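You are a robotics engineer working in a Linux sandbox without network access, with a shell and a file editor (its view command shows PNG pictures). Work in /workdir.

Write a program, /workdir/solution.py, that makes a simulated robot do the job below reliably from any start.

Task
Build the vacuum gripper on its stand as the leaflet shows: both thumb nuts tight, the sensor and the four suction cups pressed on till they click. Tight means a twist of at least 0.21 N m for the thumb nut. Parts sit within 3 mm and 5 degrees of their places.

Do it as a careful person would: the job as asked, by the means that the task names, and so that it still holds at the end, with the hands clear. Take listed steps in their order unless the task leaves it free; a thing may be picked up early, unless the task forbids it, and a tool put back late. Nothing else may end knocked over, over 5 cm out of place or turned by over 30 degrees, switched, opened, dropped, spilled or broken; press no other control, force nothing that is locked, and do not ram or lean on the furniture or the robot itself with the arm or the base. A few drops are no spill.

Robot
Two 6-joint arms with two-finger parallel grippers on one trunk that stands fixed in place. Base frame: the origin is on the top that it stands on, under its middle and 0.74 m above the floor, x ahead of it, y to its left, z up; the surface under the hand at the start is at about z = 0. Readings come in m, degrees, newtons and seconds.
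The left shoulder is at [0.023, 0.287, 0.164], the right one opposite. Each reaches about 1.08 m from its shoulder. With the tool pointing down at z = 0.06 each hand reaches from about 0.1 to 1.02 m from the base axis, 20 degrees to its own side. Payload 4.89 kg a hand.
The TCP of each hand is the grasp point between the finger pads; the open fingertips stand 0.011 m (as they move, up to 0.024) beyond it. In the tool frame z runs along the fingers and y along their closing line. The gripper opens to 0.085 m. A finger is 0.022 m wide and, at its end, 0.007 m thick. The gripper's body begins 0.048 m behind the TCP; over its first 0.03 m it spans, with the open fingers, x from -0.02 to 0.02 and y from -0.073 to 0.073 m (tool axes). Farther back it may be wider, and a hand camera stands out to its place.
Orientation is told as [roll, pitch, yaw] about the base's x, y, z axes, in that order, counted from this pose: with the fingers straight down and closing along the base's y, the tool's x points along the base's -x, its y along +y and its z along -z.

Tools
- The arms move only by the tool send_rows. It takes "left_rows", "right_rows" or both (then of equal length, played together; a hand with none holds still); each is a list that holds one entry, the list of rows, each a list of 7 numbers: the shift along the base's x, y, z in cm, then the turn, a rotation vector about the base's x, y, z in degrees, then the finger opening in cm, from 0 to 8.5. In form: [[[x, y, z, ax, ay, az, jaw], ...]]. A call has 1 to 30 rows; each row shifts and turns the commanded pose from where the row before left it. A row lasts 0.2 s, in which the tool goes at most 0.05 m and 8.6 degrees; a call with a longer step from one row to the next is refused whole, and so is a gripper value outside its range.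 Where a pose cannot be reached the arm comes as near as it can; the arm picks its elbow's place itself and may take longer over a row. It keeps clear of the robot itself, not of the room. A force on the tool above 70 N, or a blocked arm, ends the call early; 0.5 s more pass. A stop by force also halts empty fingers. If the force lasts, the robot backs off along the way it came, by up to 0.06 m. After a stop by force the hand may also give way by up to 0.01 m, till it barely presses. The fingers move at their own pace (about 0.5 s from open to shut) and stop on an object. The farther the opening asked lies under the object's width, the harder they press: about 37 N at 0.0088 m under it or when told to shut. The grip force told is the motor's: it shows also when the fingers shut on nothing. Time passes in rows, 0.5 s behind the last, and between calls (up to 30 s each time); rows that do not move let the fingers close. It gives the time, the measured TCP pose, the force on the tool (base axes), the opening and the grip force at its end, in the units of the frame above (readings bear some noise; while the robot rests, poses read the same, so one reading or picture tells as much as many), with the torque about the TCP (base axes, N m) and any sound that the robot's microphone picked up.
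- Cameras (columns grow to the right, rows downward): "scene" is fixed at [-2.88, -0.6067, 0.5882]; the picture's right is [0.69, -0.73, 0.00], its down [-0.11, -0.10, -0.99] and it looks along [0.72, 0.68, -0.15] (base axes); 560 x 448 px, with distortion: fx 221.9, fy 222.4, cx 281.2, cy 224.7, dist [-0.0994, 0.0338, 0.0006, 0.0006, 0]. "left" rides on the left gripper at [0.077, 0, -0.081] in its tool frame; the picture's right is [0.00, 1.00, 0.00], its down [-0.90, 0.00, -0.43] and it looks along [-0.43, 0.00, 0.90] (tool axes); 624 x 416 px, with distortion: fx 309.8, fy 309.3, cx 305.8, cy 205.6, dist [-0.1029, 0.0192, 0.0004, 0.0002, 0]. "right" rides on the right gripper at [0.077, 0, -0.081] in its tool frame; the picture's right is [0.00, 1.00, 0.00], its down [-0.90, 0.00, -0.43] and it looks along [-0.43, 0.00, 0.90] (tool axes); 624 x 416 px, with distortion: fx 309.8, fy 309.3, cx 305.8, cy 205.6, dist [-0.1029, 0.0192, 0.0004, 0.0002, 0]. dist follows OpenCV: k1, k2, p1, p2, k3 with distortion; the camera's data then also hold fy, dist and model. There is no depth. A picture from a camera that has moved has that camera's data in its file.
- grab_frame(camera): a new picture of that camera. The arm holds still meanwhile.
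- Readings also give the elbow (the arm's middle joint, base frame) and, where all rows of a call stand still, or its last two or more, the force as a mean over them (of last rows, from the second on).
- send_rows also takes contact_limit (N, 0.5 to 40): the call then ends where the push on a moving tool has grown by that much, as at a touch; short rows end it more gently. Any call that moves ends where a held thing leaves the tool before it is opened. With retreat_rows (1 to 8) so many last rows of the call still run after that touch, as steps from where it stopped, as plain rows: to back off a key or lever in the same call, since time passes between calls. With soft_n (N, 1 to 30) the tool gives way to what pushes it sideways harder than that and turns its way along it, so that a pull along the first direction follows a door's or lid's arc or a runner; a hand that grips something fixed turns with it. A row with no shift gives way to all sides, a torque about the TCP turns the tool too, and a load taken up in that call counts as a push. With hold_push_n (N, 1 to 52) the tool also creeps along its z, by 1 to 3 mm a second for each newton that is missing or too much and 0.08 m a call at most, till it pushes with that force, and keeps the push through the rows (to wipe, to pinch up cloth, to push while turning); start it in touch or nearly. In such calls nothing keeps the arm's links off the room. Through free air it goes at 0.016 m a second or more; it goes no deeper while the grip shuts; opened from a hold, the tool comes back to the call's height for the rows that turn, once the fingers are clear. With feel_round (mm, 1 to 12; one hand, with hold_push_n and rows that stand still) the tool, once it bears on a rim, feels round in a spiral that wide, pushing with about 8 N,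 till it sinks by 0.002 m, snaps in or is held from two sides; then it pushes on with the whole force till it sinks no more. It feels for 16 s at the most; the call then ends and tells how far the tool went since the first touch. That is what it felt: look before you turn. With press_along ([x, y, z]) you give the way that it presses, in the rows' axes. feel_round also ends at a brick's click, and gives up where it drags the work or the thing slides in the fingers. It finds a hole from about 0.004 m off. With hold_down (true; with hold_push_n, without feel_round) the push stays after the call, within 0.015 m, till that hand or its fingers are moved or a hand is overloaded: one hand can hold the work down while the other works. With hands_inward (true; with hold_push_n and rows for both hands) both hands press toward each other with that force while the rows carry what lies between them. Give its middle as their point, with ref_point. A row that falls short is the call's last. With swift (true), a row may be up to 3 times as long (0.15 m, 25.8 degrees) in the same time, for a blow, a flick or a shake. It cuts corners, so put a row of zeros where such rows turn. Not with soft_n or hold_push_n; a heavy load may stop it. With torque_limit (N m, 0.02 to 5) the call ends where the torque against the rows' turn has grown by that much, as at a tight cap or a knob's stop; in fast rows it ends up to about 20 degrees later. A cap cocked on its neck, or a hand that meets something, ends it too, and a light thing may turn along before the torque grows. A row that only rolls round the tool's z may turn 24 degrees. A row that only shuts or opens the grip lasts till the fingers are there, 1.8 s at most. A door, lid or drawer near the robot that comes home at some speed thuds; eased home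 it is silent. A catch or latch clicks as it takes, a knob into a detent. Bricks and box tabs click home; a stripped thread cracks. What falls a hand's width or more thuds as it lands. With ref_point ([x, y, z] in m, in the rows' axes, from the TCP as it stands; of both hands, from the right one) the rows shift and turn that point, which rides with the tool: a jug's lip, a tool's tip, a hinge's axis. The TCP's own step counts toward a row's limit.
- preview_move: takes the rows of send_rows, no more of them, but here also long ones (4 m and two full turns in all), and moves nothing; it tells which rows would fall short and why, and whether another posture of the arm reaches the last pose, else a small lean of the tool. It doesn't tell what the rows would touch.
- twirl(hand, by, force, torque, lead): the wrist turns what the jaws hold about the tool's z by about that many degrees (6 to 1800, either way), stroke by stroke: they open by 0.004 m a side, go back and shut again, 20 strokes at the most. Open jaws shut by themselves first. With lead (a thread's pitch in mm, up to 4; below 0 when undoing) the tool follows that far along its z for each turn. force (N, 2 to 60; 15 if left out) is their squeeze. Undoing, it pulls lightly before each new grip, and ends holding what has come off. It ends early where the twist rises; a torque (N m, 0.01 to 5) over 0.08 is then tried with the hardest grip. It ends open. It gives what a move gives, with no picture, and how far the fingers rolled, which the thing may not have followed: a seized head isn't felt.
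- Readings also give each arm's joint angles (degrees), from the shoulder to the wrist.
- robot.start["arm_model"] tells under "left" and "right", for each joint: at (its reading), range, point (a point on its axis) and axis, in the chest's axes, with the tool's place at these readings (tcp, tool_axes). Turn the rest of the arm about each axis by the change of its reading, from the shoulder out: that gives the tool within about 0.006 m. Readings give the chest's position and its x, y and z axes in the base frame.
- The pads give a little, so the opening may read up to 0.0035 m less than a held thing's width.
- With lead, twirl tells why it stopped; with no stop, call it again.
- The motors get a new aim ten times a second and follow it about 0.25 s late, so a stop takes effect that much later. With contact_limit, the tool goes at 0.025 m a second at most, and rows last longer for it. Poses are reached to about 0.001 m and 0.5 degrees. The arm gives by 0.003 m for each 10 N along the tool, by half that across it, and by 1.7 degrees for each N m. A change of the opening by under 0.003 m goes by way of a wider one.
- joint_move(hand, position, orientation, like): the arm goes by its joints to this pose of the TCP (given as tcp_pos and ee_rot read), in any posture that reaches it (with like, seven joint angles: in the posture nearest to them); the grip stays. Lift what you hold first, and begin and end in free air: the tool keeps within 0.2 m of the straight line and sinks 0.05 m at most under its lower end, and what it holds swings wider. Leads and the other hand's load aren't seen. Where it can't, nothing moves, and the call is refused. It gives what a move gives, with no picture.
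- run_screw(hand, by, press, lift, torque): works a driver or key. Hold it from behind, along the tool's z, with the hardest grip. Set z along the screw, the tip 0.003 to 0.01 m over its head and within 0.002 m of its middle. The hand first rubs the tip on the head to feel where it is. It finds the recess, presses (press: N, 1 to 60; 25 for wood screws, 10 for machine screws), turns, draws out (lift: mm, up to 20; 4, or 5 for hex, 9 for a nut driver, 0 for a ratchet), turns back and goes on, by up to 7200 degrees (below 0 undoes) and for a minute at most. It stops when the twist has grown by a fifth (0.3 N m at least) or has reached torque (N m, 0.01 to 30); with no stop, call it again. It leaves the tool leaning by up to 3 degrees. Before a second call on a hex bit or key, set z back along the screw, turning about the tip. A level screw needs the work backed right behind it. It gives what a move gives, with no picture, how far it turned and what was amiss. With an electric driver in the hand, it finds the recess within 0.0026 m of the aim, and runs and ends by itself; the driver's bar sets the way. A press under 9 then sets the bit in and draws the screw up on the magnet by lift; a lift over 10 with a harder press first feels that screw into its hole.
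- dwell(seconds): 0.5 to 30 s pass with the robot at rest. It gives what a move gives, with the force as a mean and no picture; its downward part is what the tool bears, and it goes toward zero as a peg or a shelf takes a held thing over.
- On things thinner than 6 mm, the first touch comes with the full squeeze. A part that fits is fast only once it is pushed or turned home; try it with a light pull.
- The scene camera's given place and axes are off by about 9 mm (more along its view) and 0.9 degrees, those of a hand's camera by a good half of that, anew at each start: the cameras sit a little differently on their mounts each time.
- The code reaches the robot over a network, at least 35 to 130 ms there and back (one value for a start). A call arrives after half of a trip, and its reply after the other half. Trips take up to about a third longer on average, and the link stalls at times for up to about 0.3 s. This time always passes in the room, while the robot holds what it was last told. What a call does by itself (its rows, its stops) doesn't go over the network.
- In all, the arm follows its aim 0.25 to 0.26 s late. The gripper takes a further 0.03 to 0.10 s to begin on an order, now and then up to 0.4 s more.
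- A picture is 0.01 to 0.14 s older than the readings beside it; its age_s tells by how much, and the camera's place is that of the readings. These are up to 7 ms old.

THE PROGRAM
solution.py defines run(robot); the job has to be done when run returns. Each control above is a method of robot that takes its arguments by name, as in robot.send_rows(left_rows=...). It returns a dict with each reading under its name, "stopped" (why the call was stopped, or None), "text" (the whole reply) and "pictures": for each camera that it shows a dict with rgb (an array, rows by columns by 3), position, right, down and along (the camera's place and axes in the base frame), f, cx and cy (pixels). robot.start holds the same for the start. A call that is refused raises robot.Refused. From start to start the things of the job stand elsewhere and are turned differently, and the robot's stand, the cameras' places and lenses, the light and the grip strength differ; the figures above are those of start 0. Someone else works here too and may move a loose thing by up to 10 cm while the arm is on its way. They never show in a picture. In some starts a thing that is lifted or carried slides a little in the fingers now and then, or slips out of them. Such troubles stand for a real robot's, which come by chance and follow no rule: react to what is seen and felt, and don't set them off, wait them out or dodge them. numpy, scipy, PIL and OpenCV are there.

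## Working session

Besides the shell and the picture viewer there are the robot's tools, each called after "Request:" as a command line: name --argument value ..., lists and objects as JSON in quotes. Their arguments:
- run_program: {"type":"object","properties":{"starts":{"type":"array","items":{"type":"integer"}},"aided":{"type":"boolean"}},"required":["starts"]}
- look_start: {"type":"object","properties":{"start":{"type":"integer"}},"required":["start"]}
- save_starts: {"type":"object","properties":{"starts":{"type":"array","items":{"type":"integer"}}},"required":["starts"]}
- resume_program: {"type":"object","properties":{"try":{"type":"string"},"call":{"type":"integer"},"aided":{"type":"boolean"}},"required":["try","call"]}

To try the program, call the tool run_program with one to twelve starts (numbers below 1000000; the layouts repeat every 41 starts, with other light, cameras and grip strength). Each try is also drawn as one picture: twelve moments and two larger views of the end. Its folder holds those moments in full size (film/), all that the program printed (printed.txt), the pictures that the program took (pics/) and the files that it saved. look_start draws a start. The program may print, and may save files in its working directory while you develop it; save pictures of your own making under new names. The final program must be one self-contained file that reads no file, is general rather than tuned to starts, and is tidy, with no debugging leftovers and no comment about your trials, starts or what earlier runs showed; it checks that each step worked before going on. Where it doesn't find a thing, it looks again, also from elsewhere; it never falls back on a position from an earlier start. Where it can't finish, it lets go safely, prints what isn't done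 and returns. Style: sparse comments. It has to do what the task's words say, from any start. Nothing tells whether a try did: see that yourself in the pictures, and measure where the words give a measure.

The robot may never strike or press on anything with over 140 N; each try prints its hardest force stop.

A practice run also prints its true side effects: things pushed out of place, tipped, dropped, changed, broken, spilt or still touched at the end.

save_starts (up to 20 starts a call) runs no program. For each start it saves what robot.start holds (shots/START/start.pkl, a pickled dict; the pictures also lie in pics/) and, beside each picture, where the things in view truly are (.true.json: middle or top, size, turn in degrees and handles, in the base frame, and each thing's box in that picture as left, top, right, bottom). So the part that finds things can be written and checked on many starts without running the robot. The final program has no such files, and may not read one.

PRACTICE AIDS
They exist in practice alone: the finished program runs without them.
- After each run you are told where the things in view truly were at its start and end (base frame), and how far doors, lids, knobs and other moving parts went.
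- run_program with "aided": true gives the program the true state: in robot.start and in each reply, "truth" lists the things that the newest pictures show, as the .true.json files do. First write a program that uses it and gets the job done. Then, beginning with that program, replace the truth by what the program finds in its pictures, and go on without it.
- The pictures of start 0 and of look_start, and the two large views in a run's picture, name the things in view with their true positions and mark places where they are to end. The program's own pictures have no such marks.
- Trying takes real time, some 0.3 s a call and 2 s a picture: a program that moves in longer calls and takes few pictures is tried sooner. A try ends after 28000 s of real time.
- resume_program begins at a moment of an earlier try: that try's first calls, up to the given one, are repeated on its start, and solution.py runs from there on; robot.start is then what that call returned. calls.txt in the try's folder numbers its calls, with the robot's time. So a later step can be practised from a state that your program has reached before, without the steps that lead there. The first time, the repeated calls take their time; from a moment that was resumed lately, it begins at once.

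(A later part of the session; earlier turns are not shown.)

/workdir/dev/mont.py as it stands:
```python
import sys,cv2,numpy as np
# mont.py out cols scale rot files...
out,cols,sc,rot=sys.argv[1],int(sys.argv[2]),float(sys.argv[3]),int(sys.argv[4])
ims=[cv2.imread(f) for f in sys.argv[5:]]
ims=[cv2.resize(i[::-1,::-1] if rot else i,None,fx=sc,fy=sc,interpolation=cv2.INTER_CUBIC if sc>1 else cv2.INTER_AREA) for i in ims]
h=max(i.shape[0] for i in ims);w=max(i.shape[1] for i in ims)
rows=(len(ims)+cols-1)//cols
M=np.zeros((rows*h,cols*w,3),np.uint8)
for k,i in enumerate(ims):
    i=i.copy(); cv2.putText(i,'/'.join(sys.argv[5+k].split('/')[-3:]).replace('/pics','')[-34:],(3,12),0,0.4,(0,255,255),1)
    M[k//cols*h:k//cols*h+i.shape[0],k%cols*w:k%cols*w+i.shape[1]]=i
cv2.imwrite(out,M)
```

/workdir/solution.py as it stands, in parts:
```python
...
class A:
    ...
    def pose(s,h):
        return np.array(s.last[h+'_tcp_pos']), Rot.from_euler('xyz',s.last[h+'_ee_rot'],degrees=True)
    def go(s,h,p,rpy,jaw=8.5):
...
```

View /workdir/pics/a.png

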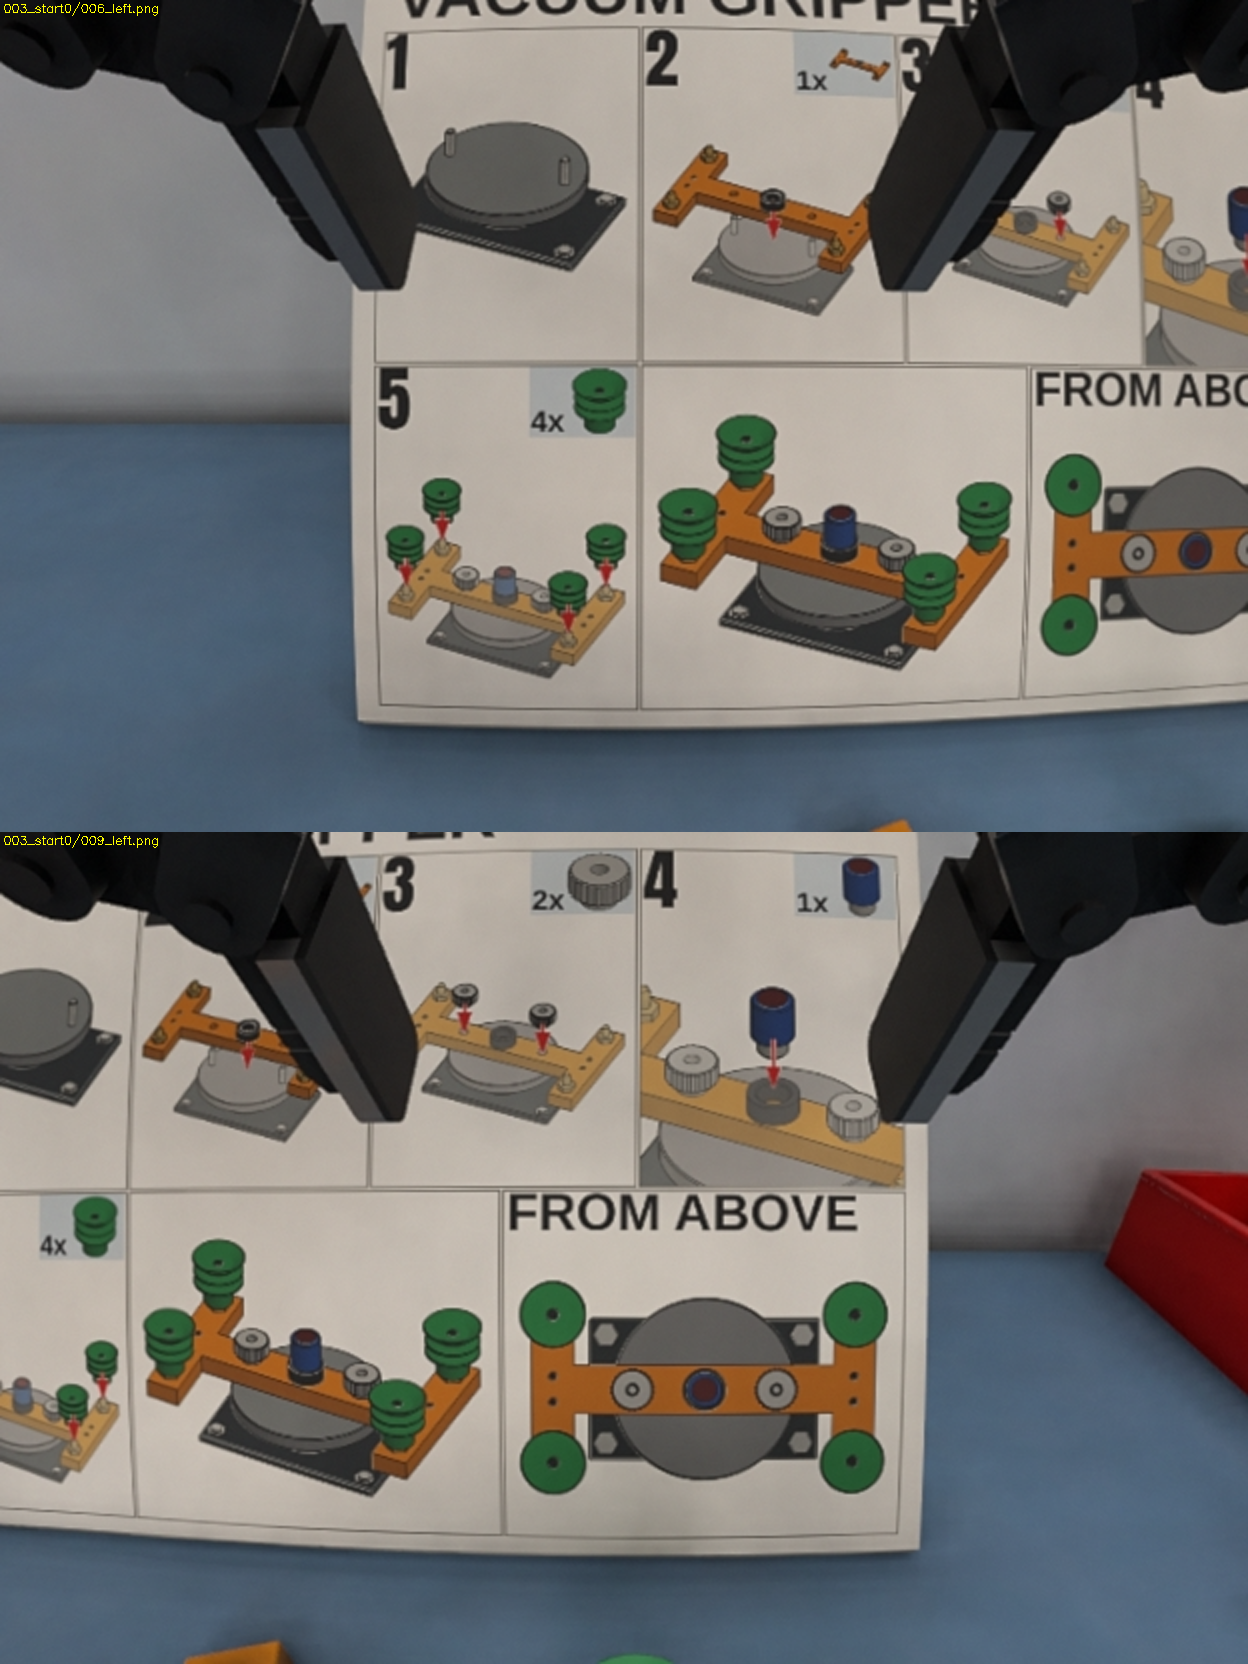

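View /workdir/pics/b.png

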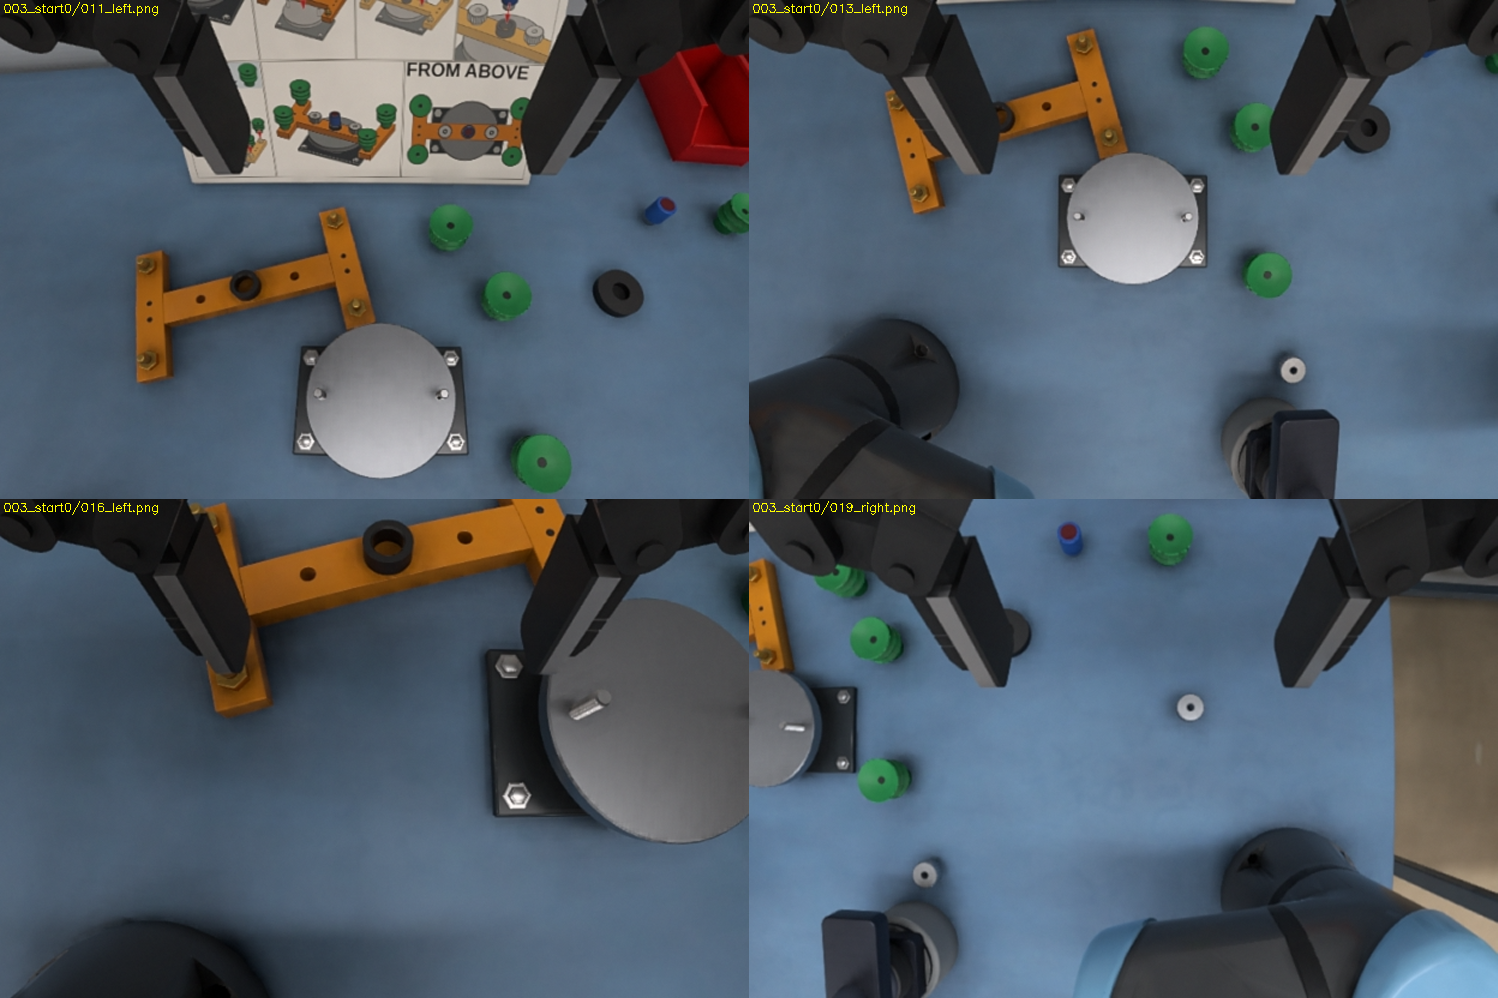

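View /workdir/pics/c.png

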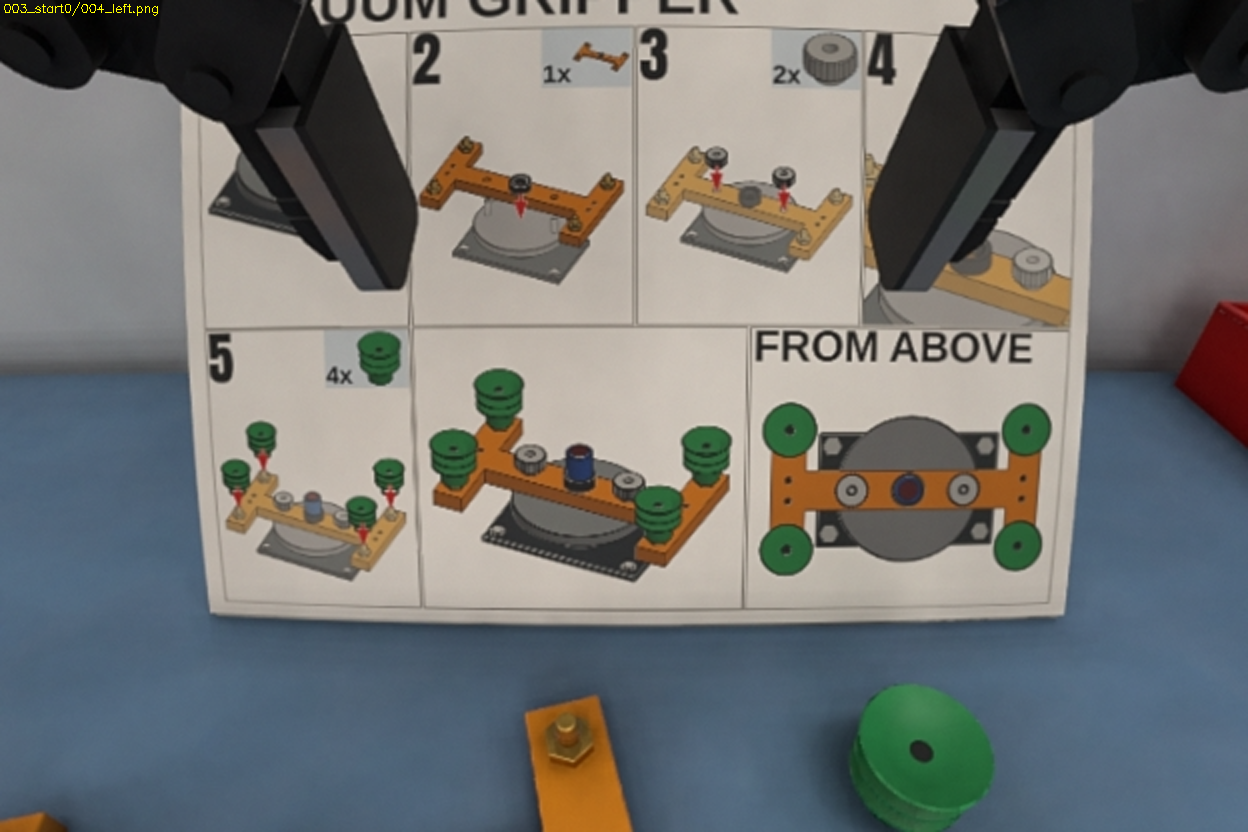

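```bash
cd /workdir; python3 - <<'E'
import pickle
for i in (5,6,7,8,9):
    r=pickle.load(open(f'runs/003_start0/shot{i}.pkl','rb'))
    print(i,{c:{a:b for a,b in p.items() if a!='rgb'} for c,p in r['pictures'].items()})
    for t in r['truth']: print('  ',t)
E
python3 - <<'E'
import cv2,numpy as np
ims=[]
for s in range(20):
    ims.append(np.hstack([cv2.resize(cv2.imread(f'/workdir/shots/{s}/pics/000_{c}.png')[::-1,::-1],None,fx=.4,fy=.4,interpolation=cv2.INTER_AREA) for c in('left','right')]))
ims.append(ims[0]*0)
cv2.imwrite('/workdir/pics/a.png',np.vstack([np.hstack(ims[i:i+3]) for i in range(0,21,3)]))
E
```

```text
5 {'left': {'position': array([0.2203, 0.1501, 0.3809]), 'right': array([-0.002 ,  1.    , -0.0036]), 'down': array([0.8983, 0.0034, 0.4394]), 'along': array([ 0.4394, -0.0023, -0.8983]), 'f': 309.8, 'cx': 305.8, 'cy': 205.6, 'fy': 309.3, 'dist': array([-0.1029,  0.0192,  0.0004,  0.0002,  0.    ]), 'model': 'radial', 'age_s': 0.039}}
   {'name': 'gripper frame', 'centre': [0.353, 0.29, 0.017], 'size': [0.24, 0.14, 0.034], 'yaw': 106.0, 'tilt': 0, 'foot_top_z': [0.0, 0.034]}
   {'name': 'carton sensor', 'centre': [0.447, -0.182, 0.019], 'size': [0.025, 0.025, 0.038], 'yaw': 107.0, 'tilt': 0, 'foot_top_z': [0.0, 0.038]}
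   {'name': 'suction cup', 'centre': [0.442, -0.288, 0.021], 'size': [0.046, 0.046, 0.042], 'yaw': -164.0, 'tilt': 0, 'foot_top_z': [0.0, 0.042]}
   {'name': 'suction cup', 'centre': [0.339, 0.027, 0.021], 'size': [0.046, 0.046, 0.042], 'yaw': -96.0, 'tilt': 0, 'foot_top_z': [0.0, 0.042]}
   {'name': 'suction cup', 'centre': [0.417, 0.077, 0.021], 'size': [0.046, 0.046, 0.042], 'yaw': -119.0, 'tilt': 0, 'foot_top_z': [0.0, 0.042]}
   {'name': 'suction cup', 'centre': [0.19, 0.014, 0.021], 'size': [0.046, 0.046, 0.042], 'yaw': -29.0, 'tilt': 0, 'foot_top_z': [0.0, 0.042]}
   {'name': 'parts bin', 'centre': [0.625, -0.31, 0.038], 'size': [0.112, 0.17, 0.075], 'yaw': -92.0, 'tilt': 0, 'foot_top_z': [0.0, 0.075]}
   {'name': 'parts bin', 'centre': [0.625, -0.45, 0.038], 'size': [0.112, 0.17, 0.075], 'yaw': -87.0, 'tilt': 0, 'foot_top_z': [0.0, 0.075]}
   {'name': 'leaflet', 'centre': [0.59, 0.177, 0.133], 'size': [0.42, 0.193, 0.265], 'yaw': -90.0, 'tilt': 0, 'foot_top_z': [0.0, 0.265]}
   {'name': 'sensor rest', 'centre': [0.35, -0.11, 0.007], 'size': [0.052, 0.052, 0.013], 'yaw': -90.0, 'tilt': 0, 'foot_top_z': [0.0, 0.013]}
6 {'left': {'position': array([0.2178, 0.1507, 0.4068]), 'right': array([-0.0015,  1.    ,  0.0018]), 'down': array([ 1.    ,  0.0015, -0.0034]), 'along': array([-0.0034,  0.0018, -1.    ]), 'f': 309.8, 'cx': 305.8, 'cy': 205.6, 'fy': 309.3, 'dist': array([-0.1029,  0.0192,  0.0004,  0.0002,  0.    ]), 'model': 'radial', 'age_s': 0.039}}
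   {'name': 'gripper frame', 'centre': [0.353, 0.29, 0.017], 'size': [0.24, 0.14, 0.034], 'yaw': 106.0, 'tilt': 0, 'foot_top_z': [0.0, 0.034]}
   {'name': 'thumb nut', 'centre': [0.086, -0.023, 0.01], 'size': [0.03, 0.03, 0.019], 'yaw': 8.0, 'tilt': 0, 'foot_top_z': [0.0, 0.019]}
   {'name': 'thumb nut', 'centre': [0.266, -0.309, 0.01], 'size': [0.03, 0.03, 0.019], 'yaw': 3.0, 'tilt': 0, 'foot_top_z': [0.0, 0.019]}
   {'name': 'carton sensor', 'centre': [0.447, -0.182, 0.019], 'size': [0.025, 0.025, 0.038], 'yaw': 107.0, 'tilt': 0, 'foot_top_z': [0.0, 0.038]}
   {'name': 'suction cup', 'centre': [0.442, -0.288, 0.021], 'size': [0.046, 0.046, 0.042], 'yaw': -164.0, 'tilt': 0, 'foot_top_z': [0.0, 0.042]}
   {'name': 'suction cup', 'centre': [0.339, 0.027, 0.021], 'size': [0.046, 0.046, 0.042], 'yaw': -96.0, 'tilt': 0, 'foot_top_z': [0.0, 0.042]}
   {'name': 'suction cup', 'centre': [0.417, 0.077, 0.021], 'size': [0.046, 0.046, 0.042], 'yaw': -119.0, 'tilt': 0, 'foot_top_z': [0.0, 0.042]}
   {'name': 'suction cup', 'centre': [0.19, 0.014, 0.021], 'size': [0.046, 0.046, 0.042], 'yaw': -29.0, 'tilt': 0, 'foot_top_z': [0.0, 0.042]}
   {'name': 'parts bin', 'centre': [0.625, -0.31, 0.038], 'size': [0.112, 0.17, 0.075], 'yaw': -92.0, 'tilt': 0, 'foot_top_z': [0.0, 0.075]}
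   {'name': 'parts bin', 'centre': [0.625, -0.45, 0.038], 'size': [0.112, 0.17, 0.075], 'yaw': -87.0, 'tilt': 0, 'foot_top_z': [0.0, 0.075]}
   {'name': 'sensor rest', 'centre': [0.35, -0.11, 0.007], 'size': [0.052, 0.052, 0.013], 'yaw': -90.0, 'tilt': 0, 'foot_top_z': [0.0, 0.013]}
   {'name': 'leaflet', 'centre': [0.59, 0.177, 0.133], 'size': [0.42, 0.193, 0.265], 'yaw': -90.0, 'tilt': 0, 'foot_top_z': [0.0, 0.265]}
7 {'left': {'position': array([0.1972, 0.2924, 0.217 ]), 'right': array([ 1.1e-03,  1.0e+00, -4.0e-04]), 'down': array([ 0.9845, -0.0011,  0.1756]), 'along': array([ 1.756e-01, -6.000e-04, -9.845e-01]), 'f': 309.8, 'cx': 305.8, 'cy': 205.6, 'fy': 309.3, 'dist': array([-0.1029,  0.0192,  0.0004,  0.0002,  0.    ]), 'model': 'radial', 'age_s': 0.039}}
   {'name': 'gripper frame', 'centre': [0.353, 0.29, 0.017], 'size': [0.24, 0.14, 0.034], 'yaw': 106.0, 'tilt': 0, 'foot_top_z': [0.0, 0.034]}
   {'name': 'suction cup', 'centre': [0.442, -0.288, 0.021], 'size': [0.046, 0.046, 0.042], 'yaw': -164.0, 'tilt': 0, 'foot_top_z': [0.0, 0.042]}
   {'name': 'suction cup', 'centre': [0.339, 0.027, 0.021], 'size': [0.046, 0.046, 0.042], 'yaw': -96.0, 'tilt': 0, 'foot_top_z': [0.0, 0.042]}
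   {'name': 'parts bin', 'centre': [0.625, -0.31, 0.038], 'size': [0.112, 0.17, 0.075], 'yaw': -92.0, 'tilt': 0, 'foot_top_z': [0.0, 0.075]}
   {'name': 'parts bin', 'centre': [0.625, -0.45, 0.038], 'size': [0.112, 0.17, 0.075], 'yaw': -87.0, 'tilt': 0, 'foot_top_z': [0.0, 0.075]}
   {'name': 'leaflet', 'centre': [0.59, 0.177, 0.133], 'size': [0.42, 0.193, 0.265], 'yaw': -90.0, 'tilt': 0, 'foot_top_z': [0.0, 0.265]}
8 {'right': {'position': array([ 0.2127, -0.2513,  0.4057]), 'right': array([0.0023, 1.    , 0.0011]), 'down': array([ 0.9999, -0.0023,  0.0114]), 'along': array([ 0.0114,  0.001 , -0.9999]), 'f': 309.8, 'cx': 305.8, 'cy': 205.6, 'fy': 309.3, 'dist': array([-0.1029,  0.0192,  0.0004,  0.0002,  0.    ]), 'model': 'radial', 'age_s': 0.02}}
   {'name': 'gripper frame', 'centre': [0.353, 0.29, 0.017], 'size': [0.24, 0.14, 0.034], 'yaw': 106.0, 'tilt': 0, 'foot_top_z': [0.0, 0.034]}
   {'name': 'thumb nut', 'centre': [0.086, -0.023, 0.01], 'size': [0.03, 0.03, 0.019], 'yaw': 8.0, 'tilt': 0, 'foot_top_z': [0.0, 0.019]}
   {'name': 'thumb nut', 'centre': [0.266, -0.309, 0.01], 'size': [0.03, 0.03, 0.019], 'yaw': 3.0, 'tilt': 0, 'foot_top_z': [0.0, 0.019]}
   {'name': 'carton sensor', 'centre': [0.447, -0.182, 0.019], 'size': [0.025, 0.025, 0.038], 'yaw': 107.0, 'tilt': 0, 'foot_top_z': [0.0, 0.038]}
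   {'name': 'suction cup', 'centre': [0.442, -0.288, 0.021], 'size': [0.046, 0.046, 0.042], 'yaw': -164.0, 'tilt': 0, 'foot_top_z': [0.0, 0.042]}
   {'name': 'suction cup', 'centre': [0.339, 0.027, 0.021], 'size': [0.046, 0.046, 0.042], 'yaw': -96.0, 'tilt': 0, 'foot_top_z': [0.0, 0.042]}
   {'name': 'suction cup', 'centre': [0.417, 0.077, 0.021], 'size': [0.046, 0.046, 0.042], 'yaw': -119.0, 'tilt': 0, 'foot_top_z': [0.0, 0.042]}
   {'name': 'suction cup', 'centre': [0.19, 0.014, 0.021], 'size': [0.046, 0.046, 0.042], 'yaw': -29.0, 'tilt': 0, 'foot_top_z': [0.0, 0.042]}
   {'name': 'sensor rest', 'centre': [0.35, -0.11, 0.007], 'size': [0.052, 0.052, 0.013], 'yaw': -90.0, 'tilt': 0, 'foot_top_z': [0.0, 0.013]}
   {'name': 'leaflet', 'centre': [0.59, 0.177, 0.133], 'size': [0.42, 0.193, 0.265], 'yaw': -90.0, 'tilt': 0, 'foot_top_z': [0.0, 0.265]}
9 {'right': {'position': array([0.2176, 0.0024, 0.218 ]), 'right': array([-0.0054,  1.    , -0.0036]), 'down': array([0.9843, 0.0059, 0.1764]), 'along': array([ 0.1764, -0.0026, -0.9844]), 'f': 309.8, 'cx': 305.8, 'cy': 205.6, 'fy': 309.3, 'dist': array([-0.1029,  0.0192,  0.0004,  0.0002,  0.    ]), 'model': 'radial', 'age_s': 0.049}}
   {'name': 'gripper frame', 'centre': [0.353, 0.29, 0.017], 'size': [0.24, 0.14, 0.034], 'yaw': 106.0, 'tilt': 0, 'foot_top_z': [0.0, 0.034]}
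   {'name': 'suction cup', 'centre': [0.339, 0.027, 0.021], 'size': [0.046, 0.046, 0.042], 'yaw': -96.0, 'tilt': 0, 'foot_top_z': [0.0, 0.042]}
   {'name': 'suction cup', 'centre': [0.417, 0.077, 0.021], 'size': [0.046, 0.046, 0.042], 'yaw': -119.0, 'tilt': 0, 'foot_top_z': [0.0, 0.042]}
   {'name': 'suction cup', 'centre': [0.19, 0.014, 0.021], 'size': [0.046, 0.046, 0.042], 'yaw': -29.0, 'tilt': 0, 'foot_top_z': [0.0, 0.042]}
   {'name': 'sensor rest', 'centre': [0.35, -0.11, 0.007], 'size': [0.052, 0.052, 0.013], 'yaw': -90.0, 'tilt': 0, 'foot_top_z': [0.0, 0.013]}
   {'name': 'leaflet', 'centre': [0.59, 0.177, 0.133], 'size': [0.42, 0.193, 0.265], 'yaw': -90.0, 'tilt': 0, 'foot_top_z': [0.0, 0.265]}
```

View /workdir/pics/a.png

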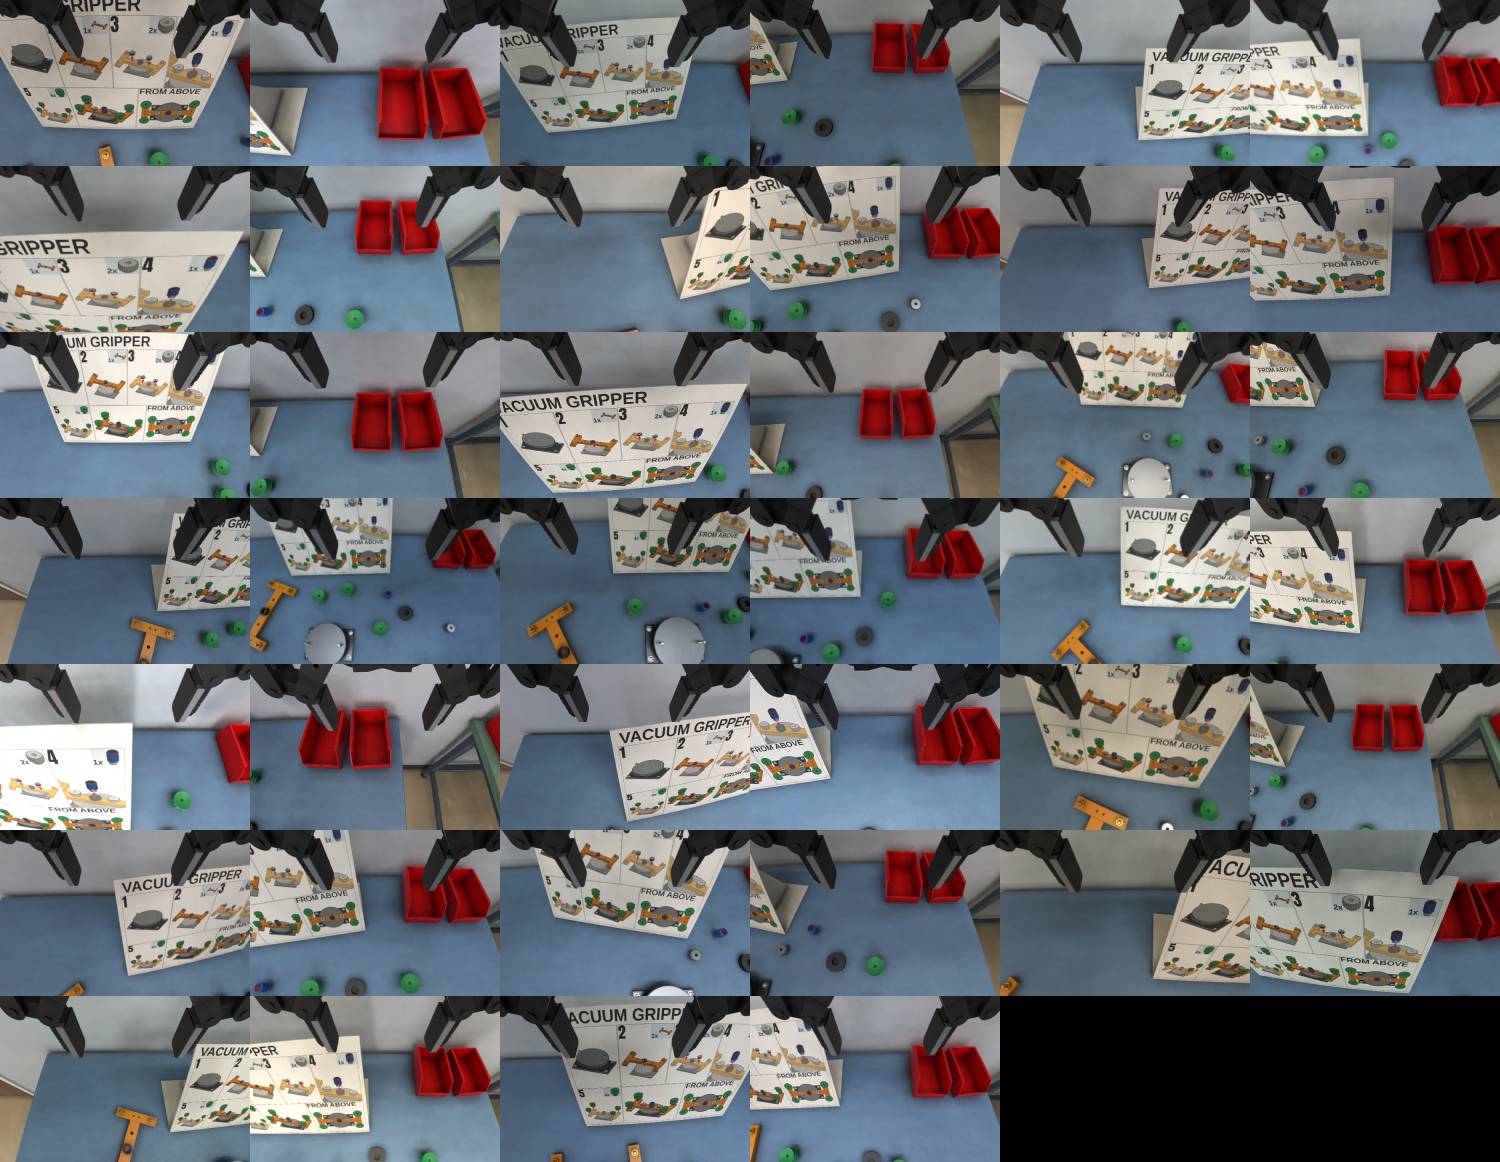

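```bash
cd /workdir; cat > dev/base.py <<'E'
import numpy as np, pickle, time
from scipy.spatial.transform import Rotation as Rot
np.set_printoptions(precision=4,suppress=True,linewidth=200)
class A:
    def __init__(s,robot):
        s.r=robot; s.last=robot.start; s.n=0; s.shots=[]
        s.jaw={h:8.5 for h in('left','right')}
    def pose(s,h):
        return np.array(s.last[h+'_tcp_pos']), Rot.from_euler('xyz',s.last[h+'_ee_rot'],degrees=True)
    def rows(s,h,p,rpy,jaw=None,step=0.04):
        if jaw is not None: s.jaw[h]=jaw
        p0,r0=s.pose(h); r1=Rot.from_euler('xyz',rpy,degrees=True)
        d=np.array(p)-p0; rv=(r1*r0.inv()).as_rotvec(degrees=True)
        n=int(max(np.linalg.norm(d)/step,np.linalg.norm(rv)/8,1))+1
        return [[float(v) for v in [*(d/n*100),*(rv/n),s.jaw[h]]]]*n
    def send(s,h,rows,tag='',**k):
        s.last=s.r.send_rows(**{h+'_rows':[rows]},**k); s.rep(h,tag)
    def rep(s,h,tag=''):
        L=s.last
        print(tag,h,'t',L['time_s'],L['stopped'],L[h+'_tcp_pos'],L[h+'_ee_rot'],'F',L[h+'_wrist_force'],'M',L[h+'_moment'],'w',L[h+'_gripper_width'],L[h+'_finger_force'],{k:v for k,v in L.items() if not k.startswith(('left','right','chest')) and k not in('text','pictures','truth','stopped','time_s')})
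    def go(s,h,p,rpy,jaw=None,step=0.04,still=0,**k):
        rows=s.rows(h,p,rpy,jaw,step)+[[0,0,0,0,0,0,s.jaw[h]]]*still
        while rows:
            s.send(h,rows[:30],f'go {np.round(p,4)} {rpy}',**k); rows=rows[30:]
    def look(s,h,target,dist,pitch,yaw,**k):
        R=Rot.from_euler('xyz',[0,pitch,yaw],degrees=True).as_matrix()@np.diag([-1.,1,-1])
        ax=R@np.array([-0.43,0,0.90]); ax/=np.linalg.norm(ax)
        p=np.array(target)-dist*ax-R@np.array([0.077,0,-0.081])
        s.go(h,p,[0,pitch,yaw],still=2,**k); return s.shot(h)
    def shot(s,h):
        r=s.r.grab_frame(camera=h); s.n+=1
        d=dict(r); d['state']={k:v for k,v in s.last.items() if k not in('pictures','truth')}; d['hand']=h
        pickle.dump(d,open(f'shot{s.n:02d}.pkl','wb'))
        return r
E
cat dev/base.py - > solution.py <<'E'
def run(robot):
    a=A(robot)
    a.go('left',[0.30,0.15,0.30],[0,0,0])
    for i in range(3):
        a.last=robot.dwell(seconds=0.5); a.rep('left','dwell')
    for i in range(2):
        a.send('left',[[0,0,0,0,0,0,8.5]],'zero')
    for i in range(3):
        a.send('left',[[0.03,0,0,0,0,0,8.5]],'x+.3mm')
    for i in range(3):
        a.send('left',[[0,0.03,0,0,0,0,8.5]],'y+.3mm')
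    for i in range(3):
        a.send('left',[[0,0,0.03,0,0,0,8.5]],'z+.3mm')
    a.send('left',[[0,0,-1,0,0,0,8.5]]*10,'z-10cm')
    a.send('left',[[0,0,0,0,0,0,8.5]],'zero')
    a.send('left',[[0,0,1,0,0,0,8.5]]*10,'z+10cm')
    a.send('left',[[0,0,0,0,0,0,8.5]],'zero')
    S=[0.25,0.15,0.05]
    for d,pitch,yaw in [(0.3,25,0),(0.3,0,0),(0.2,10,0),(0.3,10,-45),(0.22,0,-90),(0.3,25,-90),(0.3,10,-135),(0.25,0,-60),(0.25,10,45),(0.25,0,90),(0.25,-20,90),(0.25,-20,20)]:
        a.look('left',S,d,pitch,yaw)
    for rows in ([[0,0,0,0,0,0,8.5],[-30,-15,-10,0,0,0,8.5]],[[0,0,0,0,0,170,8.5],[0,0,0,0,0,170,8.5]],[[-10,25,0,0,0,0,8.5]]):
        r=robot.preview_move(left_rows=[rows]); print({k:v for k,v in r.items() if k not in('truth',)})
    a.go('left',[0.30,0.4,0.30],[0,0,0])
    a.go('right',[0.35,-0.2,0.30],[0,0,0])
    a.go('right',[0.35,-0.05,0.35],[0,100,0],still=2); a.shot('right')
    a.go('right',[0.35,-0.05,0.22],[0,80,0],still=2); a.shot('right')
    a.go('right',[0.35,-0.2,0.30],[0,0,0])
    for d,pitch,yaw in [(0.3,25,0),(0.3,0,0),(0.2,10,0),(0.3,10,45),(0.22,0,90),(0.3,25,90),(0.3,10,135),(0.25,0,60),(0.25,-20,70)]:
        a.look('right',S,d,pitch,yaw)
E
```

```text
(no output)
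```

Request:
run_program --starts '[0]' --aided true

```text
start 0: the program ran to its end; ended at 81 s after 71 calls; force stops 0; side effects: none; picture: runs/004_start0/film.png
truly, at the start (base frame, m): gripper frame middle [0.353, 0.29, 0.017], turned 106.0 degrees; carton sensor middle [0.447, -0.182, 0.019], turned 107.0 degrees; suction cup middle [0.442, -0.288, 0.021], turned -164.0 degrees; suction cup middle [0.417, 0.077, 0.021], turned -119.0 degrees; leaflet middle [0.59, 0.177, 0.133], turned -90.0 degrees; parts bin middle [0.625, -0.31, 0.038], turned -92.0 degrees; parts bin middle [0.625, -0.45, 0.038], turned -87.0 degrees
truly, at the end (base frame, m): gripper frame middle [0.353, 0.29, 0.017], turned 106.0 degrees; carton sensor middle [0.447, -0.182, 0.019], turned 107.0 degrees; suction cup middle [0.339, 0.027, 0.021], turned -96.0 degrees; suction cup middle [0.417, 0.077, 0.021], turned -119.0 degrees; suction cup middle [0.19, 0.014, 0.021], turned -29.0 degrees; sensor rest middle [0.35, -0.11, 0.007], turned -90.0 degrees; leaflet middle [0.6, 0.177, 0.133], turned -88.0 degrees
left hand would fall short: row 1 (row 1: the arm would meet the robot's body; short by 0.11 m and 0.0 degrees; no clear posture reaches the last pose from here)", 'left hand would fall short': "row 1 (row 1: the arm would meet the robot's body; short by 0.11 m and 0.0 degrees; no clear posture reaches the last pose from here)", 'pictures': {}}
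go [0.3 0.4 0.3] [0, 0, 0] left t 50.9 None [0.3011, 0.4008, 0.2969] [0.0, 0.2, -0.1] F [0.0, 0.1, 0.0] M [0.01, 0.03, -0.02] w 0.0852 0.0 {}
go [ 0.35 -0.2   0.3 ] [0, 0, 0] right t 52.9 None [0.3502, -0.201, 0.2997] [-0.1, -0.3, 0.0] F [0.1, -0.3, -0.2] M [-0.01, -0.05, 0.01] w 0.0854 0.0 {}
go [ 0.35 -0.05  0.35] [0, 100, 0] right t 56.5 None [0.3496, -0.0486, 0.3509] [-179.7, 79.8, -179.8] F [0.2, -0.3, -0.3] M [0.03, 0.0, 0.04] w 0.0854 0.0 {}
go [ 0.35 -0.05  0.22] [0, 80, 0] right t 58.3 None [0.35, -0.0504, 0.2189] [0.2, 80.2, 0.1] F [-0.6, 0.9, -0.5] M [0.04, -0.03, 0.02] w 0.0854 0.2 {}
go [ 0.35 -0.2   0.3 ] [0, 0, 0] right t 61.3 None [0.3501, -0.2003, 0.3018] [-0.3, 0.1, 0.0] F [1.5, 0.3, 0.2] M [-0.02, 0.01, 0.01] w 0.0854 0.0 {}
go [0.2827 0.15   0.244 ] [0, 25, 0] right t 64.3 None [0.2831, 0.1493, 0.2433] [0.3, 24.9, 0.2] F [0.1, -0.6, 0.0] M [-0.03, -0.01, 0.04] w 0.0854 0.0 {}
go [0.1977 0.15   0.2397] [0, 0, 0] right t 66.1 None [0.197, 0.15, 0.2402] [0.3, -0.2, -0.3] F [0.0, 0.4, 0.2] M [0.02, 0.01, 0.0] w 0.0854 0.0 {}
go [0.2582 0.15   0.1496] [0, 10, 0] right t 67.8 None [0.2574, 0.1503, 0.1502] [-0.3, 10.2, 0.1] F [0.7, 0.2, -0.4] M [0.01, 0.01, 0.0] w 0.0854 0.1 {}
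go [0.2369 0.1369 0.2459] [0, 10, 45] right t 70.0 None [0.2381, 0.137, 0.2452] [0.0, 9.8, 45.0] F [-0.1, -0.3, -0.7] M [0.0, -0.03, -0.01] w 0.0854 0.1 {}
go [0.25   0.1322 0.1675] [0, 0, 90] right t 72.3 None [0.2508, 0.131, 0.1684] [-0.1, 0.2, 90.1] F [-0.1, -0.2, -0.4] M [-0.01, 0.01, -0.01] w 0.0854 0.1 {}
go [0.25   0.1827 0.244 ] [0, 25, 90] right t 74.2 None [0.2494, 0.1833, 0.241] [0.0, 24.7, 90.1] F [0.3, -0.4, -0.5] M [-0.02, -0.01, 0.02] w 0.0854 0.1 {}
go [0.2631 0.1369 0.2459] [0, 10, 135] right t 76.4 None [0.2639, 0.1374, 0.2488] [0.2, 10.2, 134.6] F [0.2, -0.1, 0.0] M [-0.01, -0.01, -0.02] w 0.0854 0.1 {}
go [0.2346 0.1233 0.1946] [0, 0, 60] right t 79.5 None [0.2345, 0.1233, 0.1943] [0.1, 0.0, 60.4] F [0.5, -0.1, 0.2] M [-0.01, 0.02, 0.03] w 0.0854 0.1 {}
go [0.2232 0.0764 0.1753] [0, -20, 70] right t 81.2 None [0.2238, 0.0771, 0.1756] [-0.2, -19.8, 69.8] F [0.2, 0.1, -0.4] M [0.02, 0.02, -0.04] w 0.0854 0.1 {}
```

```bash
cd /workdir; head -36 runs/004_start0/printed.txt | cut -c1-900; P=runs/004_start0/pics; ls $P/*.png | wc -l; python3 dev/mont.py pics/a.png 4 0.6 1 $(ls $P/*.png | grep -v 000_)
```

```text
go [0.3  0.15 0.3 ] [0, 0, 0] left t 2.0 None [0.3006, 0.1505, 0.2997] [0.0, -0.3, 0.0] F [-0.2, 0.0, -0.2] M [0.05, 0.0, 0.0] w 0.0852 0.0 {}
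dwell left t 3.1 None [0.3014, 0.1504, 0.2997] [0.0, 0.0, 0.0] F [-0.1, 0.6, 0.2] M [0.02, 0.01, 0.01] w 0.0852 0.2 {}
dwell left t 4.2 None [0.3014, 0.1504, 0.2997] [0.0, 0.0, 0.0] F [0.0, 0.1, 0.5] M [0.0, -0.02, -0.02] w 0.0852 0.0 {}
dwell left t 5.2 None [0.3014, 0.1504, 0.2997] [0.0, 0.0, 0.0] F [0.9, -0.3, -0.4] M [-0.02, 0.0, -0.01] w 0.0852 0.0 {}
zero left t 6.0 None [0.3014, 0.1504, 0.2997] [0.0, 0.0, 0.0] F [-0.5, 0.4, 0.4] M [0.0, 0.01, -0.01] w 0.0852 0.1 {}
zero left t 6.8 None [0.3014, 0.1504, 0.2997] [0.0, 0.0, 0.0] F [0.1, 0.6, 0.1] M [-0.03, 0.02, 0.0] w 0.0852 0.0 {}
x+.3mm left t 7.5 None [0.3014, 0.1504, 0.2997] [0.0, 0.0, 0.0] F [0.4, 0.2, 0.3] M [-0.05, 0.01, -0.02] w 0.0852 0.0 {}
x+.3mm left t 8.3 None [0.3018, 0.1498, 0.2997] [0.0, 0.0, 0.0] F [-0.8, -0.7, 1.3] M [0.02, -0.01, 0.0] w 0.0852 0.1 {}
x+.3mm left t 9.1 None [0.3013, 0.149, 0.2994] [0.0, 0.0, 0.0] F [0.6, 0.6, 1.0] M [-0.01, 0.0, -0.02] w 0.0852 0.1 {}
y+.3mm left t 9.9 None [0.3011, 0.1501, 0.2994] [0.0, 0.0, 0.0] F [-0.8, -0.5, 0.6] M [0.01, -0.01, 0.01] w 0.0852 0.1 {}
y+.3mm left t 10.7 None [0.3012, 0.15, 0.2994] [0.0, 0.0, 0.0] F [0.5, 0.3, -0.7] M [-0.02, -0.04, 0.0] w 0.0852 0.0 {}
y+.3mm left t 11.5 None [0.3004, 0.1507, 0.2996] [0.0, 0.0, 0.0] F [-0.5, 0.2, -0.2] M [-0.02, -0.02, 0.02] w 0.0852 0.0 {}
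z+.3mm left t 12.2 None [0.3005, 0.1507, 0.2996] [0.0, 0.0, 0.0] F [0.3, 0.6, -0.3] M [0.02, 0.01, 0.01] w 0.0852 0.0 {}
z+.3mm left t 13.0 None [0.3006, 0.1506, 0.3001] [0.0, 0.0, 0.0] F [0.4, 0.3, 0.0] M [0.03, -0.01, 0.01] w 0.0852 0.0 {}
z+.3mm left t 13.8 None [0.3006, 0.1506, 0.3] [0.0, 0.0, 0.0] F [-0.3, -0.6, 0.5] M [0.0, -0.02, 0.01] w 0.0852 0.0 {}
z-10cm left t 16.4 None [0.3005, 0.1501, 0.1998] [0.0, 0.0, 0.0] F [0.1, 0.0, -0.1] M [0.01, -0.03, 0.01] w 0.0852 0.0 {}
zero left t 17.2 None [0.3009, 0.1503, 0.2006] [0.0, 0.0, 0.0] F [1.1, -0.3, 0.2] M [0.03, -0.01, -0.02] w 0.0852 0.2 {}
z+10cm left t 19.8 None [0.3004, 0.1506, 0.301] [-0.1, -0.1, 0.0] F [0.3, 0.6, 0.0] M [-0.01, -0.04, 0.02] w 0.0852 0.1 {}
zero left t 20.5 None [0.3004, 0.1506, 0.3006] [0.0, 0.0, 0.0] F [0.1, 0.1, -0.5] M [0.0, -0.02, 0.02] w 0.0852 0.2 {}
go [0.2827 0.15   0.244 ] [0, 25, 0] left t 22.3 None [0.2822, 0.1501, 0.2443] [-0.1, 24.9, -0.1] F [0.3, 0.1, 0.4] M [0.0, -0.01, 0.0] w 0.0852 0.1 {}
go [0.1977 0.15   0.2397] [0, 0, 0] left t 24.2 None [0.1975, 0.1492, 0.2402] [-0.4, 0.1, -0.1] F [-0.2, -0.6, 0.1] M [0.01, 0.01, -0.01] w 0.0852 0.0 {}
go [0.2582 0.15   0.1496] [0, 10, 0] left t 25.9 None [0.2598, 0.1504, 0.1487] [0.4, 9.8, 0.4] F [0.5, 0.3, -0.6] M [0.0, 0.0, 0.01] w 0.0852 0.0 {}
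go [0.2369 0.1631 0.2459] [0, 10, -45] left t 28.1 None [0.2368, 0.1641, 0.2462] [0.2, 10.3, -45.3] F [0.1, 0.3, 0.0] M [-0.01, 0.0, -0.05] w 0.0852 0.0 {}
go [0.25   0.1678 0.1675] [0, 0, -90] left t 30.4 None [0.2496, 0.1672, 0.1669] [-0.1, 0.0, -89.8] F [0.5, 0.3, -0.2] M [-0.01, 0.0, -0.01] w 0.0852 0.0 {}
go [0.25   0.1173 0.244 ] [0, 25, -90] left t 32.2 None [0.2498, 0.1156, 0.2446] [-0.1, 25.0, -90.3] F [0.7, -0.4, 0.7] M [0.02, 0.04, 0.0] w 0.0852 0.0 {}
go [0.2631 0.1631 0.2459] [0, 10, -135] left t 34.5 None [0.263, 0.164, 0.2451] [0.1, 10.1, -134.7] F [0.2, 0.1, 0.7] M [0.02, 0.0, 0.03] w 0.0852 0.1 {}
go [0.2346 0.1767 0.1946] [0, 0, -60] left t 37.5 None [0.2363, 0.1762, 0.1945] [-0.2, 0.0, -60.0] F [0.6, -0.4, -0.3] M [-0.02, 0.01, -0.04] w 0.0852 0.0 {}
go [0.2463 0.1463 0.1977] [0, 10, 45] left t 41.4 None [0.2459, 0.1479, 0.1972] [0.1, 9.7, 44.7] F [0.2, 0.2, 0.0] M [-0.01, 0.01, 0.01] w 0.0852 0.1 {}
go [0.25   0.1192 0.1946] [0, 0, 90] left t 43.7 None [0.2501, 0.1188, 0.1952] [-0.1, 0.1, 90.2] F [0.1, 0.1, -0.1] M [0.02, 0.04, 0.03] w 0.0852 0.1 {}
go [0.25   0.0716 0.1753] [0, -20, 90] left t 45.3 None [0.2512, 0.0715, 0.1751] [0.1, -19.8, 89.9] F [0.4, 0.0, -0.4] M [-0.02, 0.01, -0.01] w 0.0852 0.2 {}
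go [0.1764 0.1232 0.1753] [0, -20, 20] left t 48.2 None [0.174, 0.1239, 0.1762] [-0.2, -20.2, 20.1] F [0.0, -0.7, 0.2] M [0.0, -0.01, -0.02] w 0.0852 0.0 {}
{'stopped': None, 'text': "left hand would fall short: row 2 (row 2: the arm would meet the robot's body; short by 0.22 m and 0.0 degrees; no clear posture reaches the last pose from here; it does with the tool turned by [-26.0, -10.0, -10.0] degrees about the base axes)", 'left hand would fall short': "row 2 (row 2: the arm would meet the robot's body; short by 0.22 m and 0.0 degrees; no clear posture reaches the last pose from here; it does with the tool turned by [-26.0, -10.0, -10.0] degrees about the base axes)", 'pictures': {}}
{'stopped': None, 'text': 'left hand would fall short: row 1, 2 (row 1: joint 6 at its end (1 is at the shoulder); short by 0.001 m and 60.0 degrees; another posture of the arm reaches the last pose)', 'left hand would fall short': 'row 1, 2 (row 1: joint 6 at its end (1 is at the shoulder); short by 0.001 m and 60.0 degrees; another posture of the arm reaches the last pose)', 'pictures': {}}
{'stopped': None, 'text': "left hand would fall short: row 1 (row 1: the arm would meet the robot's body; short by 0.11 m and 0.0 degrees; no clear posture reaches the last pose from here)", 'left hand would fall short': "row 1 (row 1: the arm would meet the robot's body; short by 0.11 m and 0.0 degrees; no clear posture reaches the last pose from here)", 'pictures': {}}
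go [0.3 0.4 0.3] [0, 0, 0] left t 50.9 None [0.3011, 0.4008, 0.2969] [0.0, 0.2, -0.1] F [0.0, 0.1, 0.0] M [0.01, 0.03, -0.02] w 0.0852 0.0 {}
go [ 0.35 -0.2   0.3 ] [0, 0, 0] right t 52.9 None [0.3502, -0.201, 0.2997] [-0.1, -0.3, 0.0] F [0.1, -0.3, -0.2] M [-0.01, -0.05, 0.01] w 0.0854 0.0 {}
26
```

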